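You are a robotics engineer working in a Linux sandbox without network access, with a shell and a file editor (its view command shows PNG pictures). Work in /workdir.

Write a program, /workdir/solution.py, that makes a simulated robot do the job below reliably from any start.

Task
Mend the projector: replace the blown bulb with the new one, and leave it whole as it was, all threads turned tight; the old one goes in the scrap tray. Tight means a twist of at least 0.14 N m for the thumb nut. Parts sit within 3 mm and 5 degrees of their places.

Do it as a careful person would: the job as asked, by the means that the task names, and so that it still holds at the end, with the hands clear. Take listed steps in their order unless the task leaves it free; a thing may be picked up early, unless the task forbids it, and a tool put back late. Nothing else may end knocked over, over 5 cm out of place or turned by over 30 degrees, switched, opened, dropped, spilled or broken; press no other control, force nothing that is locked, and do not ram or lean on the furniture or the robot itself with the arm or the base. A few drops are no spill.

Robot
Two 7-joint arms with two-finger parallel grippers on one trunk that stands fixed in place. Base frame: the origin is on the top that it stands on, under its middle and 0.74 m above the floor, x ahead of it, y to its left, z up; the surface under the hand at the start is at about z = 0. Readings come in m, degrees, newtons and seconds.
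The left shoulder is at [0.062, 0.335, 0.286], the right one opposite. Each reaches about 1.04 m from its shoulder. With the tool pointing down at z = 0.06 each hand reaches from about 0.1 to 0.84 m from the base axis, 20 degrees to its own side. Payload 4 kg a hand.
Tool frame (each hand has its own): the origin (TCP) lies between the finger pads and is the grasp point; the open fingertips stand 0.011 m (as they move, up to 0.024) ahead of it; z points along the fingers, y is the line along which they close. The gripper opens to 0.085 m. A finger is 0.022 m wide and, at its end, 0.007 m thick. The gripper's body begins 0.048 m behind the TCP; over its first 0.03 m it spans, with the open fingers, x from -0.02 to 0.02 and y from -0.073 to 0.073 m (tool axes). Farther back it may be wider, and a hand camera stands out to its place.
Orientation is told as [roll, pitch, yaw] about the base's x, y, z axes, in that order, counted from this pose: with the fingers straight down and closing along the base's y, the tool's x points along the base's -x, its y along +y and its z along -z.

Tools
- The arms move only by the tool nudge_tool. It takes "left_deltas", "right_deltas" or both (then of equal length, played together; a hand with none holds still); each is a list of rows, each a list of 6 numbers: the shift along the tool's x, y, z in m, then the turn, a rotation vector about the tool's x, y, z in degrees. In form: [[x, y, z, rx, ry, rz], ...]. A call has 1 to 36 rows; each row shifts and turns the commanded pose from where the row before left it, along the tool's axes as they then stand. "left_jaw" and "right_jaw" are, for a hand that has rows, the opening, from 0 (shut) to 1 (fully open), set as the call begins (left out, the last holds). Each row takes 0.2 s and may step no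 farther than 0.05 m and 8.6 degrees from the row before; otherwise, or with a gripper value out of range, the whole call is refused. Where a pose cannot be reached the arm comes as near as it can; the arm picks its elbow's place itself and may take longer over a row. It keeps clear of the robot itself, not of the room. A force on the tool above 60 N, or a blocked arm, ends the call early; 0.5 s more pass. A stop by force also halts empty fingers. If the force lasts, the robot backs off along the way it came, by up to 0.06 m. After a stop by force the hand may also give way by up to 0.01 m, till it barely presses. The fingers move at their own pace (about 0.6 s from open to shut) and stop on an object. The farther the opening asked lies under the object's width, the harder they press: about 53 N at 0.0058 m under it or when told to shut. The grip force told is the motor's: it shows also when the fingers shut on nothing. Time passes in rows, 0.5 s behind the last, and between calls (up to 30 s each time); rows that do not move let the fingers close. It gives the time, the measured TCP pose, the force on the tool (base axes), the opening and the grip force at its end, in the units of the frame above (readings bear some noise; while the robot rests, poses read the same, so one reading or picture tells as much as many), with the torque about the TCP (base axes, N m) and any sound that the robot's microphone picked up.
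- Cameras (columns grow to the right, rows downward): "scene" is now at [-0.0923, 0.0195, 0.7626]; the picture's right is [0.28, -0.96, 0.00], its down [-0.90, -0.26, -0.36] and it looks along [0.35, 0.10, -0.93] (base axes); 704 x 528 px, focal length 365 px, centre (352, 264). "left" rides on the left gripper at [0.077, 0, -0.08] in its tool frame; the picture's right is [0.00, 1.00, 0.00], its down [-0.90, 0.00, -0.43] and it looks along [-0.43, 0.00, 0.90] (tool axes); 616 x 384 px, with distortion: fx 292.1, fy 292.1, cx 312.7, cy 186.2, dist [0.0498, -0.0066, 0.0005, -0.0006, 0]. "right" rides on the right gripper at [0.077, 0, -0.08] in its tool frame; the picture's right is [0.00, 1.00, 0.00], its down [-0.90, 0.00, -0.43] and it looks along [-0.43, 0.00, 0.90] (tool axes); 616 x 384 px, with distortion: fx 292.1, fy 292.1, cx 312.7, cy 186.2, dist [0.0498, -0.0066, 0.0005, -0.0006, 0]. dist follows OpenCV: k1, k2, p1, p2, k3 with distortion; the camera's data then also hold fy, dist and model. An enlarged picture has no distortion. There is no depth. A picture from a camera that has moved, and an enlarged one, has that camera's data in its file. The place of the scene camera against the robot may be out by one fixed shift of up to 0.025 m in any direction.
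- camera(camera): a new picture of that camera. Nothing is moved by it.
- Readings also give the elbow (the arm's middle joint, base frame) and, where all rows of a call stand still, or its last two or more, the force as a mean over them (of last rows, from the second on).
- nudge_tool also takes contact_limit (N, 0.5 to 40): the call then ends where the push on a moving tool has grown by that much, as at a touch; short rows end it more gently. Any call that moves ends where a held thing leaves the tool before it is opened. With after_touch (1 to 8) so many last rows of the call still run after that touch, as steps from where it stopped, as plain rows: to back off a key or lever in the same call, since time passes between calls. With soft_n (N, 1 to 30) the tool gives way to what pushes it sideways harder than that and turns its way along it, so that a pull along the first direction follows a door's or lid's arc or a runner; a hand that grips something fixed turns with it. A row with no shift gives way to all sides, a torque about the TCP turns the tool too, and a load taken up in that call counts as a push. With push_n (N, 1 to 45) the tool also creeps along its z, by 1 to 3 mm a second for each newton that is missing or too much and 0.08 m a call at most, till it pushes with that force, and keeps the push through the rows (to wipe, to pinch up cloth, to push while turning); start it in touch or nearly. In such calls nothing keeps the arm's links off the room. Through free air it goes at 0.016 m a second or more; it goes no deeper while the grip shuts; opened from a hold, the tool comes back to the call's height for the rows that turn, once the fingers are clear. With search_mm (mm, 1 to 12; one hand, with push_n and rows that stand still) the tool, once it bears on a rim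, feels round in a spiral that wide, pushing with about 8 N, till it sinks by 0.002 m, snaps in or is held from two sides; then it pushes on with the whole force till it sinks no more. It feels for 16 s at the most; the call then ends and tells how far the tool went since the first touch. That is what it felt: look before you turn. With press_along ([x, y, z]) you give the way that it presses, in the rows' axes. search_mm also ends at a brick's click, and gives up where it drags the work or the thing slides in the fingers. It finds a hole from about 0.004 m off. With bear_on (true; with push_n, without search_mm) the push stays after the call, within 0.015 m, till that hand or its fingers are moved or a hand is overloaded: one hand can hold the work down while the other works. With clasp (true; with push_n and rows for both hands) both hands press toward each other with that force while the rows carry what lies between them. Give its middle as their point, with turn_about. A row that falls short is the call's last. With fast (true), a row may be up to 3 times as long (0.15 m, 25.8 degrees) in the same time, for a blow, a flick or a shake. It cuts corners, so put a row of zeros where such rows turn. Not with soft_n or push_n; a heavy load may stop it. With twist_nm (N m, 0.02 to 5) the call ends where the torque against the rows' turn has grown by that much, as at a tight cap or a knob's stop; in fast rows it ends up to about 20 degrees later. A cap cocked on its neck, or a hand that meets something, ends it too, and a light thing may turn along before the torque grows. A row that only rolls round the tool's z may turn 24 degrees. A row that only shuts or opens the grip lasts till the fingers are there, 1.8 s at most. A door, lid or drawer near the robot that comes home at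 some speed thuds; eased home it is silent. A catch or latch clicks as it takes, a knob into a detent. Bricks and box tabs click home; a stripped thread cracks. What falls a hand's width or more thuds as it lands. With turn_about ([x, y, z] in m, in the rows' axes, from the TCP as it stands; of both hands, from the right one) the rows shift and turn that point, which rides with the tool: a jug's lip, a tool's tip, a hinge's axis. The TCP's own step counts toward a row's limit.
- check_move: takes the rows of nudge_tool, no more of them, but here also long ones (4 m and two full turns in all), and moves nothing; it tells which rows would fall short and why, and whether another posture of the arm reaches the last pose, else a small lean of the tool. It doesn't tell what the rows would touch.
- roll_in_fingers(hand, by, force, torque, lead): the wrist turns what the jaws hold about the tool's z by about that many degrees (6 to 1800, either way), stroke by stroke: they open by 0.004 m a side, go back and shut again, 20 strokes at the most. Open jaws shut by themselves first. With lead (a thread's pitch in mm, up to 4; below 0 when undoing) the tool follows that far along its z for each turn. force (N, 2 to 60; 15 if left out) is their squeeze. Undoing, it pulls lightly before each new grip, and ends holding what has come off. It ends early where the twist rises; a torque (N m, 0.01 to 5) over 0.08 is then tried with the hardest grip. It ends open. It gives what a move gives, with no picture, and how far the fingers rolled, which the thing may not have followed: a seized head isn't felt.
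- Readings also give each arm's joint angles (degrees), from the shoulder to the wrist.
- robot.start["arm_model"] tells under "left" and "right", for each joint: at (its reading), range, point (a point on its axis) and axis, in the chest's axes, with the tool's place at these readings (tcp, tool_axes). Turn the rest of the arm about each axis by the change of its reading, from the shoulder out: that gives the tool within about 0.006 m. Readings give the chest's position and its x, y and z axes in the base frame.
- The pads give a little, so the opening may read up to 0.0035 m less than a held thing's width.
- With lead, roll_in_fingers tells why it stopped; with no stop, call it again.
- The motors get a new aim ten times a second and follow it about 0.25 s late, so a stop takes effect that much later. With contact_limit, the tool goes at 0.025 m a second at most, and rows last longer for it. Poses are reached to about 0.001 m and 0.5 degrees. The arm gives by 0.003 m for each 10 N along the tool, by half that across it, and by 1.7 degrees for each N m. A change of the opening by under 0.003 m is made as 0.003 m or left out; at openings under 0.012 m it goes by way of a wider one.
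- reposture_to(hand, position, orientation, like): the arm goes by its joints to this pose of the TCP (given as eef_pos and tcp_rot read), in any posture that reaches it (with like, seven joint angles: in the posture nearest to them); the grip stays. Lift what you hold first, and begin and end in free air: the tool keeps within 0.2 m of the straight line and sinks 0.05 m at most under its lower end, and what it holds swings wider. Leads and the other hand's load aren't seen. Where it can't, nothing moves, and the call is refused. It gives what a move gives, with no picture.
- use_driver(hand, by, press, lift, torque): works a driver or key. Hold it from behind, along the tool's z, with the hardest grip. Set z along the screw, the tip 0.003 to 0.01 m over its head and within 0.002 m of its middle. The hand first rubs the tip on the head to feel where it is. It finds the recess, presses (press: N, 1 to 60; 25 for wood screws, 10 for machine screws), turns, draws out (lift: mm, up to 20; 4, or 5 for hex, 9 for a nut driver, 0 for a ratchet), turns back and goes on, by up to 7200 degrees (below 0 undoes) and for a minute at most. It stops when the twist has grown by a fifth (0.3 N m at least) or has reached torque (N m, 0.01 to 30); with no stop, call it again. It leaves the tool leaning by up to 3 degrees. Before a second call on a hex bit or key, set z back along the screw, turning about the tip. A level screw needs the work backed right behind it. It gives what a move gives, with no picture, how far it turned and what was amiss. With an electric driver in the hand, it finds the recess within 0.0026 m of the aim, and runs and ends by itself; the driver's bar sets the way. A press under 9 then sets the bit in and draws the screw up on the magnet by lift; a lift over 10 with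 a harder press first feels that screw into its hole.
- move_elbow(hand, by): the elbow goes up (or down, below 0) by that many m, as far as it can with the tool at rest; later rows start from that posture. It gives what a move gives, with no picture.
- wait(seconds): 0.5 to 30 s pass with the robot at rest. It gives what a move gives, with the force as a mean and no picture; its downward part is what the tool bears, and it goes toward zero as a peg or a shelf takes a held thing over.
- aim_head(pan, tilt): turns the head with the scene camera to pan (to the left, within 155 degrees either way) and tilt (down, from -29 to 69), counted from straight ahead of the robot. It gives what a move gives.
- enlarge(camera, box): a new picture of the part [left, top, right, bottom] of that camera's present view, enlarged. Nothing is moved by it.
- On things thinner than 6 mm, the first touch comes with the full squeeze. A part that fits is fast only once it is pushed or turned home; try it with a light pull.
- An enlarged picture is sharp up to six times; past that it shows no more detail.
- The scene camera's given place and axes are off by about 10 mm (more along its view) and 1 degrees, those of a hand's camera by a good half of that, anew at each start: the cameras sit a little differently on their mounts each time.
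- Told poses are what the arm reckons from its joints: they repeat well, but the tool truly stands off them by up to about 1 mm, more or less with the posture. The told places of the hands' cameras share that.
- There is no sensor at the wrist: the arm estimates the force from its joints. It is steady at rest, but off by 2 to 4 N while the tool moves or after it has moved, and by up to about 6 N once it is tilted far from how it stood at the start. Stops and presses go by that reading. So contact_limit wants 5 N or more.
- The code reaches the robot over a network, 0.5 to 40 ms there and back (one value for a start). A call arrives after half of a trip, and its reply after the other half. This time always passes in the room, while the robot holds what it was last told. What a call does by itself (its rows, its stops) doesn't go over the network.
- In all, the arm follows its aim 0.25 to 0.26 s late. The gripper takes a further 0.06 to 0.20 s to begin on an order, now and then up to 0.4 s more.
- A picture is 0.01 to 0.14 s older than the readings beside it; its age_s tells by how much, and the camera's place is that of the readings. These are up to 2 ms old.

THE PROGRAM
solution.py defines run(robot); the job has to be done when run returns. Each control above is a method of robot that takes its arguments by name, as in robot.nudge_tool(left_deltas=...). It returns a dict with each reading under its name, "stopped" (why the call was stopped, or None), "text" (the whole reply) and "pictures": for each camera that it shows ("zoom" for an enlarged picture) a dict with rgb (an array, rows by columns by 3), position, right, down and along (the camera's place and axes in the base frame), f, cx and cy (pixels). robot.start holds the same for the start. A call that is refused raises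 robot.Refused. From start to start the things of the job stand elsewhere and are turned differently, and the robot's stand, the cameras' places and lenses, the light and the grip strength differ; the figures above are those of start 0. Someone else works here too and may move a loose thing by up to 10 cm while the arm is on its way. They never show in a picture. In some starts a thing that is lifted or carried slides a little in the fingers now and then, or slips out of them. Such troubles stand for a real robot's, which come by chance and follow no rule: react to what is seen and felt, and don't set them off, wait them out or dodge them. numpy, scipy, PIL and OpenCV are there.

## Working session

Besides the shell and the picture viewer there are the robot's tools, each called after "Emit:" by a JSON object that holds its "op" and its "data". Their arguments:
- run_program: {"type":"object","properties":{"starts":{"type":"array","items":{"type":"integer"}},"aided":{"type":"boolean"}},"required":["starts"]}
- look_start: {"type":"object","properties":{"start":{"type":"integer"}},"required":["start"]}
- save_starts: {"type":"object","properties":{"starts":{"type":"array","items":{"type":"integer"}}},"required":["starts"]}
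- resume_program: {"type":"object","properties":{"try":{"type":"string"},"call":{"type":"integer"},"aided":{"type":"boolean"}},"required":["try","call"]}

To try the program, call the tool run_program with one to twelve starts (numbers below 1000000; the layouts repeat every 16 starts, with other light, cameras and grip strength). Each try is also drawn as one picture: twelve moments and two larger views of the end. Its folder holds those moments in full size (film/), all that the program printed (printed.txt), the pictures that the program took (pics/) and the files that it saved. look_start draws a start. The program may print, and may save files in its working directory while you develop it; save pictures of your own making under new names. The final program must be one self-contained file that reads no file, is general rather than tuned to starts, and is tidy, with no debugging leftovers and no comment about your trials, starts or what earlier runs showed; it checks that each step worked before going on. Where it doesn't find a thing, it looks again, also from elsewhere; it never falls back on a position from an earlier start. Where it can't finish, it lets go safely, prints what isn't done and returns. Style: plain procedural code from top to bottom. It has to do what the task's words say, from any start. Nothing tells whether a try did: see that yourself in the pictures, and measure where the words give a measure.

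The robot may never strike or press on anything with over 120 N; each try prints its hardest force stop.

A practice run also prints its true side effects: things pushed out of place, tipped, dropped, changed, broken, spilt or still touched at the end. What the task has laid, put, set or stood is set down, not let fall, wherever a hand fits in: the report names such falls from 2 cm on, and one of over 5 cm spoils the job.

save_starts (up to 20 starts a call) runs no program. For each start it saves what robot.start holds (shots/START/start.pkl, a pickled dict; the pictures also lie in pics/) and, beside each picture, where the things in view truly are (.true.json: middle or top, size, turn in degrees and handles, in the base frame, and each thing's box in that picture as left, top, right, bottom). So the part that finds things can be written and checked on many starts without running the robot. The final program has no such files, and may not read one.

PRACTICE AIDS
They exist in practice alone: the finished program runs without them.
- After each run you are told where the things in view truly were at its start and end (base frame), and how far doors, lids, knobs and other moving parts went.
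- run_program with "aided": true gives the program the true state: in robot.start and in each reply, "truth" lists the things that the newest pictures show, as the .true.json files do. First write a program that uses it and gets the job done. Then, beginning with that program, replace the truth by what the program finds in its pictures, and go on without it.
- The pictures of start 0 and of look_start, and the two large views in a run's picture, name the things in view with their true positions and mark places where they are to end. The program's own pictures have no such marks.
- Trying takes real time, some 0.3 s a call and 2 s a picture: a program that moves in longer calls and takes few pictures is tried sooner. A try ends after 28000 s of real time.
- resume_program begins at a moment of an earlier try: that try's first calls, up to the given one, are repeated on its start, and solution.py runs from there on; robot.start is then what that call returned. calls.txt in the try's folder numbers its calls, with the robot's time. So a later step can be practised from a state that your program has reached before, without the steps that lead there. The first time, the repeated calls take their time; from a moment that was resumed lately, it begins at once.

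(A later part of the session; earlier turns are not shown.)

View /workdir/pics/a.png

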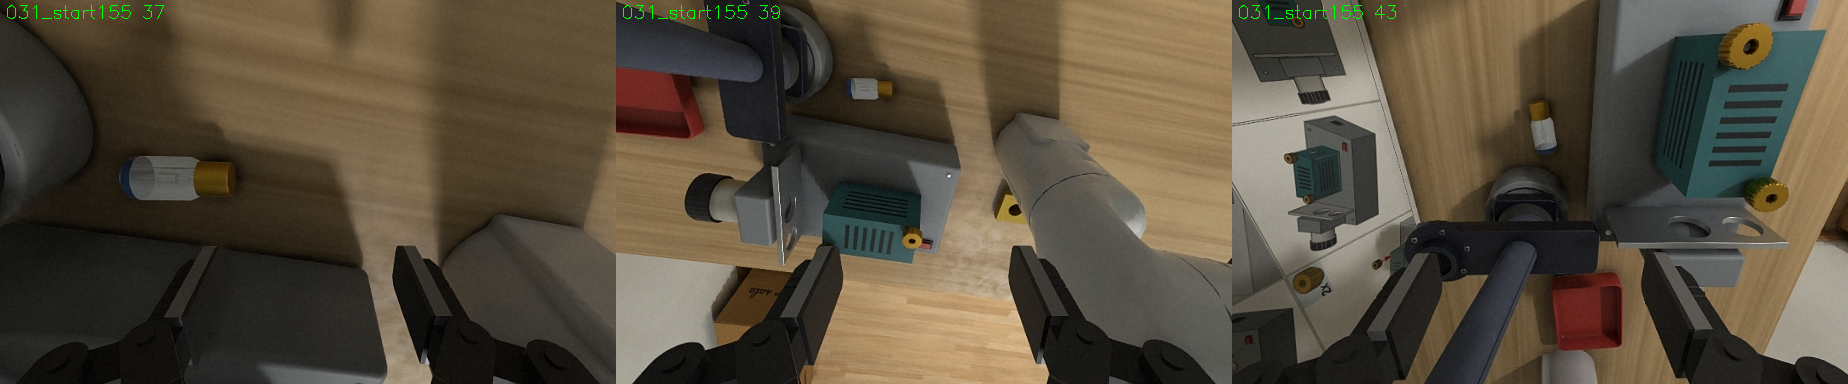

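```bash
cd /workdir && cat dev/e_job.py
```

```text
# ----------------------------------------------------------------------------- going places


def travel(hand, pose, width=None):
    """Take a hand, with what it holds, through free air to a pose; the other one goes to rest first.
    If the jaws are to be set to a width, they travel at the narrower of the two openings."""
    if rig["hand"] != hand:
        retire()
        rig["hand"] = hand
        set_projector(rig["projector by"].get(hand, where["projector"]))
    if width and width < reading(hand, "gripper_width") - 0.002:
        set_jaws(hand, width)
    gear, load = gripper_balls(float(reading(hand, "gripper_width"))), rig["load"]
    if load:
        gear = np.r_[gear, load_balls(load["name"], load["hold"])]
    try:
        stops = route(hand, pose, gear)
        for first, second in zip(stops, stops[1:]):
            for joints in np.linspace(first, second, int(np.abs(second - first).sum() / 150) + 2)[1:]:
                reposture(hand, links(hand, joints)[2], joints)
    except (NoWay, rig["robot"].Refused):
        rig["failed postures"][hand].append(posture(hand, pose))
        raise
    if width:
        set_jaws(hand, width)


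def retire():
    if rig["hand"]:
        travel(rig["hand"], rest_pose(rig["hand"]))
        rig["hand"] = None


def true_up(hand, pose):
    """A short move to a pose; a hand that is not where it was sent reckons it from where it is."""
    if distance(measured(hand), aim(hand)) > 0.0012:
        rig["aim"][hand] = measured(hand)
    if np.abs(row_between(aim(hand), pose) / [0.0002, 0.0002, 0.0002, 0.2, 0.2, 0.2]).max() > 1:
        move(hand, pose)


def feel_down(hand, height, force, stride):
    """Go straight down to a height. Returns how far above it a touch stopped the hand, or None."""
    goal = raised(aim(hand), height - aim(hand)[2, 3])
    if not move(hand, goal, stride=stride, contact_limit=force):
        return None
    return aim(hand)[2, 3] - height


def heard(sound):
    return sound in rig["now"]["text"]


# ----------------------------------------------------------------------------- looking about


def set_projector(pose):
    where["projector"] = pose
    where.update({name: home(name) for name in mounted})


def survey():
    """Find the things and map the room from the poses of rest."""
    retire()
    earlier = {}
    for hand in SIDE:
        behind = shift(-0.05) @ rest_pose(hand)
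        reposture(hand, behind, posture(hand, behind))
        earlier[hand] = look(hand)
        move(hand, rest_pose(hand))
    command("aim_head", pan=0, tilt=69)
    views = {camera: look(camera) for camera in ("left", "right", "scene")}
    where.clear()
    for name in ("projector", "tray", "holder", "new bulb"):
        found = [(view, seek(view, name)) for view in views.values()]
        found = [(likeness(view, name, pose) - (view["camera"] == "scene"), pose)
                 for view, pose in found if pose is not None]
        if found:
            where[name] = max(found, key=lambda match: match[0])[1]
        elif name == "projector":
            raise RuntimeError("the projector isn't in sight")
    set_projector(where["projector"])
    seen = seek(views["scene"], "projector")
    if seen is not None:
        rig["camera error"]["scene"][:3] += (where["projector"] - seen)[:3, 3] @ views["scene"]["mount"][:3, :3]
    map_room(views, earlier)


def circle_projector(hand):
    """Pictures of the projector from all round."""
    around, gear, views = surroundings(hand), gripper_balls(FULL_OPENING), []
    for swing, along, height in ((120, 1, 0.235), (40, -1, 0.3), (-40, 1, 0.3), (-120, -1, 0.235)):
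        point = apply(where["projector"], [0.045 * along, 0, height])
        poses = [tool_pose(point, outward(hand, point) + swing + more) for more in (0, 25, -25)]
        pose = min(poses, key=lambda pose: effort(around, pose, gear))
        if effort(around, pose, gear) < np.inf:
            travel(hand, pose, FULL_OPENING)
            views.append(look(hand))
    if not views:
        raise RuntimeError("the %s hand has no room above the projector" % hand)
    return views


def calibrate(hand):
    """Learn how a hand's camera sits on its mount, and where that hand finds the projector."""
    views = circle_projector(hand)
    found = [matches(view, "projector") for view in views]
    found = [best[0][1] for best in found if best and best[0][0] > SURE]
    if len(found) < 3:
        raise RuntimeError("the %s hand has too few views of the projector" % hand)
    middle = np.median([row_between(found[0], pose) for pose in found], axis=0)
    rig["projector by"][hand] = fit_projector(views, found[0] @ step(middle), camera_too=True)
    set_projector(rig["projector by"][hand])


def move_projector(pose):
    change = pose @ np.linalg.inv(where["projector"])
    rig["projector by"] = {hand: change @ seen for hand, seen in rig["projector by"].items()}
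    set_projector(pose)


def sight_projector(view):
    """Follow the projector if a picture shows that it has been moved."""
    before = where["projector"]
    pose = fit([view], "projector", before, before, (0.005, 0.005, 0, 0, 0, 2))
    if likeness(view, "projector", pose) < SURE / 2:
        pose = seek(view, "projector")
    if pose is None:
        pose = seek(look("scene"), "projector")
    if pose is not None and np.abs(row_between(before, pose) / [0.002, 0.002, 1, 1, 1, 2]).max() > 1:
        move_projector(pose)


def measure_projector():
    """Take the projector's place afresh and closely, as pulling and pressing may have shifted it."""
    views = circle_projector(rig["hand"] or serving_hands("hood")[0])
    sight_projector(views[-1])
    move_projector(fit_projector(views, where["projector"], camera_too=False))


def look_down_on(spot):
    """A picture from straight above a spot, or None if no hand has room there."""
    point, around = np.r_[spot[:2], 0.25], {hand: surroundings(hand) for hand in SIDE}
    cost, hand, heading = min(
        (effort(around[hand], tool_pose(point, heading), gripper_balls(FULL_OPENING), 0) + (hand != rig["hand"]),
         hand, heading) for hand in SIDE for heading in range(0, 360, 30))
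    if cost > 6:
        return None
    travel(hand, tool_pose(point, heading), FULL_OPENING)
    return look(hand)


def viewpoints(near):
    """Fresh pictures from ever more places, beginning near a point."""
    if rig["hand"]:
        yield look(rig["hand"])
    yield look_down_on(near)
    yield look("scene")
    yield look(other(rig["hand"] or "left"))
    spots = CELLS[5::20, 10::20][room["free"][5::20, 10::20] > 0]
    yield from map(look_down_on, sorted(spots, key=lambda spot: np.linalg.norm(spot[:2] - near[:2])))
    retire()
    for pan in (60, 130, -130, -60, 0):
        command("aim_head", pan=pan, tilt=69)
        yield look("scene")


def examine(name):
    """Look at a nut or the hood slantwise from several sides, to learn which way up it is."""
    point, size = where[name][:3, 3], np.linalg.norm(SHAPES[name]["half"])
    gear, height, tours = gripper_balls(FULL_OPENING), 0.11 + size, {}
    for hand in SIDE:
        around, others, tours[hand] = surroundings(hand), surroundings(hand, name), []
        for side in outward(hand, point) + np.array([-135, -45, 45, 135]):
            poses = [tool_pose(point, side + more) @ shift(back, 0, -up) for more in (0, 25, -25)
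                     for back, up in ((0.8 * height - 0.01, height), (0.4 * height, height + 0.06),
                                      (0, height + 0.06))]
            costs = [effort(around, pose, gear, 0) + index % 3 + 6 * hidden(others, pose, point)
                     for index, pose in enumerate(poses)]
            if min(costs) < 6:
                tours[hand].append(poses[np.argmin(costs)])
    hand, views = max(SIDE, key=lambda hand: len(tours[hand]) + 0.5 * (hand == rig["hand"])), []
    for pose in tours[hand]:
        travel(hand, pose, FULL_OPENING)
        views.append(look_closer(look(hand), point, min(4, 0.12 / size)))
    pose = attitude_seen(views, name, point) if views else where[name]
    if pose is None or taken(name, pose):
        doubt(name)
        raise RuntimeError("what looked like the %s is something else" % name)
    where[name] = pose


def find(name):
    """Search for a thing whose place isn't known."""
    if name in where:
        return
    for view in filter(None, viewpoints(rig["last seen"].get(name, where["projector"])[:3, 3])):
        pose = seek(view, name)
        if pose is not None:
            where[name] = pose
            if name == "hood" or name in NUTS:
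                examine(name)
            return
    rig["false leads"].pop(name, None)
    raise RuntimeError("the %s can't be found" % name)


def lose(name):
    mounted.discard(name)
    if name in where:
        rig["last seen"][name] = where.pop(name)


def doubt(name):
    """Give up a thing's place; a place that has been given up twice is ruled out."""
    rig["false leads"].setdefault(name, []).append(where[name])
    lose(name)


def sight(view, name):
    """Take a thing's place afresh from a near picture. Returns how it has moved."""
    before = where[name]
    if name in mounted:
        sight_projector(view)
        if SHAPES[name] is NUT and likeness(view, name, raised(home(name), rig["rise"][name])) < SURE / 3:
            lose(name)
            raise RuntimeError("the %s isn't on its post" % name)
        return where[name] @ np.linalg.inv(before)
    pose = fit_resting([view], name, before)
    expected = likeness(view, name, pose, lead=0) + (0.15 if distance(pose, before) < 0.006 else 0.05)
    score, pose = max([(expected, pose)] + matches(view, name, like=before), key=lambda match: match[0])
    if score < SURE:
        doubt(name)
        raise RuntimeError("the %s isn't where it was" % name)
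    if not SHAPES[name]["round"] and pose[:3, 0] @ before[:3, 0] < 0:
        pose = pose @ HALF_TURN
    elif SHAPES[name]["round"] and abs(pose[2, 2]) > 0.8:
        pose = shift(*(pose - before)[:3, 3]) @ before
    where[name] = pose
    return pose @ np.linalg.inv(before)


def review(view):
    """Refine the places of the tray and the holder, where a picture shows them from near."""
    for name in {"tray", "holder"} & set(where):
        if distance(camera_pose(view), where[name]) < 0.35:
            pose = fit_resting([view], name, where[name])
            if likeness(view, name, pose) > SURE:
                where[name] = pose


# ----------------------------------------------------------------------------- taking and setting down

SQUEEZE = 0.006


def give_up_grip(name):
    """Rise from a grip that has failed. Its posture is shunned from now on, and a loose thing is sought anew."""
    rig["failed postures"][rig["hand"]].append(reading(rig["hand"], "joint angles"))
    recover()
    if name not in mounted:
        lose(name)


def push_clear(name):
    """Push a cornered thing into the open with the shut fingertips."""
    push = plan_push(name)
    if push is None:
        return doubt(name)
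    hand, start, stroke = push
    travel(hand, raised(start, HOVER), SHUT)
    if feel_down(hand, start[2, 3], 10, 0.01) is None:
        move(hand, stroke @ aim(hand), stride=0.004, contact_limit=12)
        where[name] = stroke @ where[name]
    give_up_grip(name)


def way_to_take(name, destination):
    """The plan for taking a thing. Where there is none, a loose thing is pushed clear for the next try."""
    try:
        return plan(name, destination)
    except NoWay:
        if name not in mounted:
            push_clear(name)
        raise


def reach(name, choose):
    """Bring the open fingers round a thing, in the way (hand, width, tool pose) that choose gives."""
    for _ in range(5):
        find(name)
        hand, width, tool = choose()
        travel(hand, raised(tool, HOVER), width + SLACK)
        view = look(hand)
        goal = sight(view, name) @ tool
        review(view)
        if (distance(goal, tool) < 0.015 and np.linalg.norm(row_between(goal, tool)[3:]) < 10
                and effort(surroundings(hand, name), goal, gripper_balls(width + SLACK)) < np.inf):
            break
    else:
        raise RuntimeError("the %s doesn't stay in its place" % name)
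    true_up(hand, raised(goal, HOVER))
    short = feel_down(hand, goal[2, 3], 10, 0.01)
    if short is not None and short > 0.003:
        give_up_grip(name)
        raise RuntimeError("the fingers met something %.0f mm above the %s" % (1000 * short, name))
    true_up(hand, goal)
    return hand, width


def grasp(hand, name, width, squeeze=SQUEEZE):
    opening = set_jaws(hand, width - squeeze)
    if not -0.0045 < opening - width < 0.003:
        give_up_grip(name)
        raise RuntimeError("the fingers closed to %.1f mm on the %s" % (1000 * opening, name))


def lift(hand, name, width):
    """Take up what the fingers grip; from here on it is the hand's load."""
    start, pose, was_mounted = aim(hand), where[name], name in mounted
    rig["load"] = {"name": name, "hand": hand, "width": width, "hold": hold_in(measured(hand), name, width)}
    lose(name)
    if move(hand, raised(start, lift_for(name)), stride=0.005, contact_limit=15):
        move(hand, start, stride=0.005, contact_limit=15)
        let_go(pose)
        if was_mounted:
            mounted.add(name)
        raise RuntimeError("the %s sticks" % name)
    watch_load()


def watch_load():
    """Check that the load is still there; of the hood, see how far it has slid down in the fingers."""
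    load = rig["load"]
    name, hand = load["name"], load["hand"]
    if reading(hand, "gripper_width") < load["width"] - 0.0045:
        raise RuntimeError("the %s has slipped out" % name)
    if name == "hood":
        view, tool = look(hand), measured(hand)
        slid = [raised(tool @ load["hold"], -slide) for slide in np.arange(0, 0.034, 0.002)]
        pose = max(slid, key=lambda pose: likeness(view, name, pose))
        load["hold"] = np.linalg.inv(tool) @ fit([view], name, pose, pose, (0.003, 0.001, 0.006, 0.5, 3, 0.5))


def pick_up(name, destination):
    hand, width = reach(name, lambda: way_to_take(name, destination))
    grasp(hand, name, width, squeeze=width if name in NUTS else SQUEEZE)
    lift(hand, name, width)


def bring(destination):
    """Carry the load to above the best of the goals at a destination, and return that goal."""
    load = rig["load"]
    name, hand = load["name"], load["hand"]
    start = raised(aim(hand), -lift_for(name))
    _, goal = best_goal(surroundings(hand, name), name, load["width"], load["hold"], start, destination(name))
    if goal is None:
        raise RuntimeError("there is no room to put the %s down" % name)
    travel(hand, raised(goal @ np.linalg.inv(load["hold"]), lift_for(name)))
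    return goal


def lower(goal):
    """Lower the load to its goal till it touches. Returns how far above the goal it came to rest."""
    watch_load()
    load = rig["load"]
    hand, tool = load["hand"], goal @ np.linalg.inv(load["hold"])
    for height, force, stride in ((0.015, 8, 0.005), (-0.008, 6, 0.002)):
        above = aim(hand)[2, 3] - tool[2, 3]
        if above > height:
            true_up(hand, raised(tool, above))
            if feel_down(hand, tool[2, 3] + height, force, stride) is not None:
                break
    watch_load()
    return (measured(hand) @ load["hold"])[2, 3] - goal[2, 3]


def let_go(pose):
    """Open the fingers and rise clear; the load is now at this pose."""
    load, rig["load"] = rig["load"], None
    where[load["name"]] = pose
    set_jaws(load["hand"], load["width"] + SLACK)
    move(load["hand"], raised(aim(load["hand"]), HOVER), stride=0.015)


def at_rest(name, pose):
    """The pose in which a thing comes to rest when it is let go at this one."""
    attitude = shift(*-pose[:3, 3]) @ pose
    if SHAPES[name]["round"] and abs(pose[2, 2]) < 0.95:
        attitude = turn("z", bearing(pose[:3, 2])) @ turn("y", 90)
    return shift(*pose[:2, 3], ground(name, pose[:3, 3])) @ grounded(name, attitude)


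def set_on_table():
    name, hand = rig["load"]["name"], rig["load"]["hand"]
    goal = bring(to_table)
    if lower(goal) > 0.02:
        rig["bad spots"].append(goal[:2, 3])
        raise RuntimeError("something is in the way of the %s on the table" % name)
    let_go(at_rest(name, goal))
    sight(look(hand), name)


def clear_away(name):
    """See to it that a part is off the projector and rests on the table."""
    find(name)
    if name in mounted or within("projector", where[name][:3, 3], 0.118, 0.075, 0.0235):
        pick_up(name, to_table)
        set_on_table()


def stand_up(name):
    """See to it that a part stands upright, where a hand that reaches the projector can take it from above."""
    for _ in range(5):
        find(name)
        around = {hand: surroundings(hand, name) for hand in serving_hands(name)}
        if upright(where[name]) and roomy_grips(around, name, grips(name, where[name])):
            return
        pick_up(name, to_table)
        set_on_table()
        lose(name)
    raise RuntimeError("the %s won't stand" % name)


# ----------------------------------------------------------------------------- the nuts

TIGHT = 0.2


def nut_grip(name, heading):
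    return top_grip(name, raised(home(name), rig["rise"][name]), heading)


def turning_room(name):
    """The hand with the widest room to turn a nut, and the two headings at the ends of that room."""
    gear, options = gripper_balls(NUT["width"] + 0.009), []
    for hand in SIDE:
        around = surroundings(hand, name)
        headings = outward(hand, home(name)[:3, 3]) + np.arange(-150, 151, 10)
        costs = np.array([effort(around, nut_grip(name, heading), gear) for heading in headings])
        for first, count in itertools.product(range(len(headings)), (21, 17, 13, 9, 5)):
            arc = costs[first:first + count]
            if len(arc) == count:
                options.append((arc.max() + 40 / count + 0.3 * (hand != rig["hand"]), hand,
                                headings[first], headings[first + count - 1]))
    cost, hand, low, high = min(options)
    if cost == np.inf:
        raise RuntimeError("no hand has room to turn the " + name)
    return hand, low, high


def reach_nut(name, sign):
    """Bring the open fingers round a nut, wound back for a stroke; returns the hand and the stroke."""
    hand, low, high = turning_room(name)
    reach(name, lambda: (hand, NUT["width"], nut_grip(name, (low + high) / 2)))
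    spin(hand, -sign * (high - low) / 2, width=NUT["width"] + 0.009)
    return hand, sign * (high - low)


def wind_back(hand, name, stroke):
    spin(hand, -stroke, width=NUT["width"] + 0.009)
    true_up(hand, nut_grip(name, bearing(aim(hand)[:3, 0])))


def comes_off(hand):
    """Pull lightly at what the fingers grip, to feel whether it follows."""
    start, before = aim(hand), measured(hand)[2, 3]
    move(hand, raised(start, 0.003))
    follows = measured(hand)[2, 3] - before > 0.002
    move(hand, start)
    return follows


def take_nut_off(name):
    if name not in mounted:
        return clear_away(name)
    hand, stroke = reach_nut(name, -1)
    turned_by = rig["rise"][name] / PITCH * 360
    while turned_by < 4000:
        grasp(hand, name, NUT["width"], squeeze=NUT["width"])
        rise = min(rig["rise"][name] - stroke / 360 * PITCH, THREAD)
        spin(hand, stroke, advance=rig["rise"][name] - rise)
        rig["rise"][name], turned_by = rise, turned_by - stroke
        if turned_by > 2100 and comes_off(hand):
            where[name] = raised(home(name), THREAD)
            lift(hand, name, NUT["width"])
            set_on_table()
            return
        wind_back(hand, name, stroke)
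    raise RuntimeError("the %s doesn't come off" % name)


def resists(hand):
    """Turn a nut on by a short stroke. Returns whether it withstood the twist that makes it tight."""
    start = aim(hand)
    reply = command("roll_in_fingers", hand=hand, by=40, force=25, torque=TIGHT, lead=1000 * PITCH)
    rig["aim"][hand] = measured(hand)
    set_jaws(hand, NUT["width"] + 0.009)
    true_up(hand, start)
    return "torque asked" in (reply["stopped"] or "")


def seated(hand, name):
    """Feel with the fingertips whether the top of a nut is as low as it should be."""
    top = home(name)[2, 3] + NUT["half"][2] + fingertip(0.013)
    move(hand, raised(aim(hand), top + 0.012 - aim(hand)[2, 3]), stride=0.015)
    set_jaws(hand, 0.013)
    feel_down(hand, top - 0.005, 6, 0.002)
    above = measured(hand)[2, 3] - top
    move(hand, raised(aim(hand), HOVER), stride=0.015)
    return abs(above) < 0.003


def tighten(name):
    """Run a nut down with a soft grip till it resists, then pull it tight with a firm grip till the
    fingers slide on it. Returns whether it sits tight on the hood."""
    hand, stroke = reach_nut(name, 1)
    turned_by = (THREAD - rig["rise"][name]) / PITCH * 360
    while turned_by < 4000:
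        grasp(hand, name, NUT["width"], squeeze=0.004)
        rise = max(rig["rise"][name] - stroke / 360 * PITCH, 0)
        move(hand, raised(aim(hand), -0.001))
        spin(hand, stroke, advance=rig["rise"][name] - rise)
        rig["rise"][name], turned_by = rise, turned_by + stroke
        wind_back(hand, name, stroke)
        if turned_by > 2400 and resists(hand) and resists(hand):
            grasp(hand, name, NUT["width"], squeeze=NUT["width"])
            spin(hand, 40)
            set_jaws(hand, NUT["width"] + 0.009)
            return seated(hand, name)
    move(hand, raised(aim(hand), HOVER), stride=0.015)
    return False


def screw_on(name):
    put_on(name)
    if not tighten(name):
        take_nut_off(name)
        raise RuntimeError("the %s didn't run down its thread" % name)


# ----------------------------------------------------------------------------- the hood and the bulbs


def in_tray(name):
    return name in where and within("tray", where[name][:3, 3], 0.058, 0.043) and where[name][2, 3] < 0.028


def pull_out(hand, name):
    """Pull at a bulb, a little harder each time, till its socket lets go."""
    start, unloaded = aim(hand), reading(hand, "wrist_force")[2]
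    hold = hold_in(measured(hand), name, BULB["width"])
    for height in np.arange(0.004, 0.033, 0.004):
        move(hand, raised(start, height), stride=0.002)
        if heard("pop") or (height > 0.01 and unloaded - reading(hand, "wrist_force")[2] < 7):
            mounted.discard(name)
            where[name] = measured(hand) @ hold
            return
    move(hand, start, stride=0.002)
    raise RuntimeError("the %s sticks in its socket" % name)


def scrap(name):
    """See to it that the old bulb, from its socket or from wherever it lies, comes to lie in the tray."""
    for _ in range(4):
        find("tray")
        view = look_down_on(where["tray"][:3, 3])
        if view:
            sight(view, "tray")
        if name not in mounted:
            lose(name)
        find(name)
        if in_tray(name):
            return
        hand, width = reach(name, lambda: way_to_take(name, to_tray))
        grasp(hand, name, width, squeeze=width)
        if distance(where[name], home(name)) < 0.01:
            pull_out(hand, name)
        lift(hand, name, width)
        goal = bring(to_tray)
        moved = sight(look(hand), "tray") @ goal
        if lower(moved if distance(moved, goal) < 0.012 else bring(to_tray)) > 0.02:
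            raise RuntimeError("the %s met something above the tray" % name)
        let_go(at_rest(name, moved))
    raise RuntimeError("the %s doesn't stay in the tray" % name)


def feel_for_hole(goal, radius):
    """Feel about with the load for the way in. Returns the goal, shifted to where the load sank."""
    hand = rig["load"]["hand"]
    down, before = aim(hand)[:3, :3].T @ [0, 0, -1], measured(hand)[2, 3]
    command("nudge_tool", **{hand + "_deltas": [[0.0] * 6]}, push_n=8, search_mm=radius,
            press_along=down.round(3).tolist())
    rig["aim"][hand] = measured(hand)
    if before - measured(hand)[2, 3] < 0.002:
        move(hand, raised(aim(hand), 0.003))
        return goal
    return shift(*(measured(hand) @ rig["load"]["hold"] - goal)[:2, 3]) @ goal


def press_home(hand):
    """Press the bulb down till it snaps in; if that isn't heard, try it with a light pull."""
    set_jaws(hand, 0)
    for _ in range(14):
        move(hand, raised(aim(hand), -0.002))
        snapped = heard("snap")
        if snapped or reading(hand, "wrist_force")[2] > 49:
            break
    move(hand, raised(aim(hand), measured(hand)[2, 3] - aim(hand)[2, 3]))
    if not snapped and comes_off(hand):
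        raise RuntimeError("the bulb hasn't snapped in")


def put_on(name):
    """Put a part in its place on the projector."""
    if name in mounted:
        return
    stand_up(name)
    measure_projector()
    pick_up(name, to_projector)
    goal = bring(to_projector)
    if SHAPES[name] is NUT:
        goal, rig["rise"][name] = raised(goal, THREAD), THREAD
    allowed, above = 0.0095 if name == "new bulb" else 0.0035, lower(goal)
    for radius, doubtful in ((4, 0.0008 if name in NUTS else allowed), (4, allowed), (6, allowed)):
        if above > doubtful:
            goal = feel_for_hole(goal, radius)
            above = lower(goal)
    if not (-0.003 if name in NUTS else -0.005) < above < allowed:
        raise RuntimeError("the %s stands %.0f mm off its place" % (name, 1000 * above))
    if name == "new bulb":
        press_home(rig["load"]["hand"])
    let_go(home(name))
    mounted.add(name)


# ----------------------------------------------------------------------------- the job


def recover():
    """After a trouble: rise clear, and set down what the hand still holds, to be looked at afresh."""
    hand, load = rig["hand"], rig["load"]
    if hand is None:
        return
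    command("wait", seconds=1.0)
    rig["aim"][hand] = measured(hand)
    opening = float(reading(hand, "gripper_width"))
    if load and opening < load["width"] - 0.0045:
        rig["last seen"][load["name"]] = measured(hand) @ load["hold"]
        rig["load"] = load = None
    if not load and reading(hand, "grasp_force") > 5:
        set_jaws(hand, opening + SLACK)
    around, gear = surroundings(hand), gripper_balls(opening)
    for height in np.arange(0, 0.13, 0.02):
        joints = posture(hand, raised(aim(hand), height + 0.02))
        if joints is None or gaps(around, joints, gear).min() > 0.08:
            break
    move(hand, raised(aim(hand), height), stride=0.01, contact_limit=20)
    if load:
        set_on_table()
        lose(load["name"])


def let_go_here():
    """Lower a load that can't be taken anywhere onto what is under it."""
    if rig["load"]:
        hand = rig["load"]["hand"]
        feel_down(hand, 0.0, 8, 0.005)
        let_go(measured(hand) @ rig["load"]["hold"])


def attempt(action, *arguments):
    """Carry out a step, beginning it anew after each trouble. Returns whether it got done."""
    for count in range(12):
        try:
            if count:
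                recover()
            action(*arguments)
            return True
        except (RuntimeError, ValueError, LookupError, rig["robot"].Refused) as trouble:
            print("Trouble:", trouble)
    return False


STEPS = [
    ("find the projector", survey),
    ("set the left camera", calibrate, "left"),
    ("set the right camera", calibrate, "right"),
    ("find the things", survey),
    ("stand the new bulb up", stand_up, "new bulb"),
    ("take the front nut off", take_nut_off, "front nut"),
    ("take the rear nut off", take_nut_off, "rear nut"),
    ("take the hood off", clear_away, "hood"),
    ("lay the old bulb in the tray", scrap, "old bulb"),
    ("push the new bulb in", put_on, "new bulb"),
    ("put the hood on", put_on, "hood"),
    ("screw the front nut tight", screw_on, "front nut"),
    ("screw the rear nut tight", screw_on, "rear nut"),
    ("see that the old bulb is still in the tray", scrap, "old bulb"),
    ("take the hands away", retire)]


def run(robot):
    rig.update({"robot": robot, "now": robot.start, "hand": None, "load": None, "cast": {}, "false leads": {},
                "last seen": {}, "projector by": {}, "bad spots": [], "rise": {"front nut": 0.0, "rear nut": 0.0},
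                "failed postures": {hand: [] for hand in SIDE},
                "camera error": {camera: np.zeros(6) for camera in ("left", "right", "scene")}})
    rig["aim"] = {hand: measured(hand) for hand in SIDE}
    mounted.clear()
    mounted.update(("front nut", "rear nut", "hood", "old bulb"))
    for index, (_, action, *arguments) in enumerate(STEPS):
        if not attempt(action, *arguments):
            if not attempt(recover):
                attempt(let_go_here)
            attempt(retire)
            print("Not done:", "; ".join(what for what, *_ in STEPS[index:-1]))
            return
    print("The projector is mended.")
```

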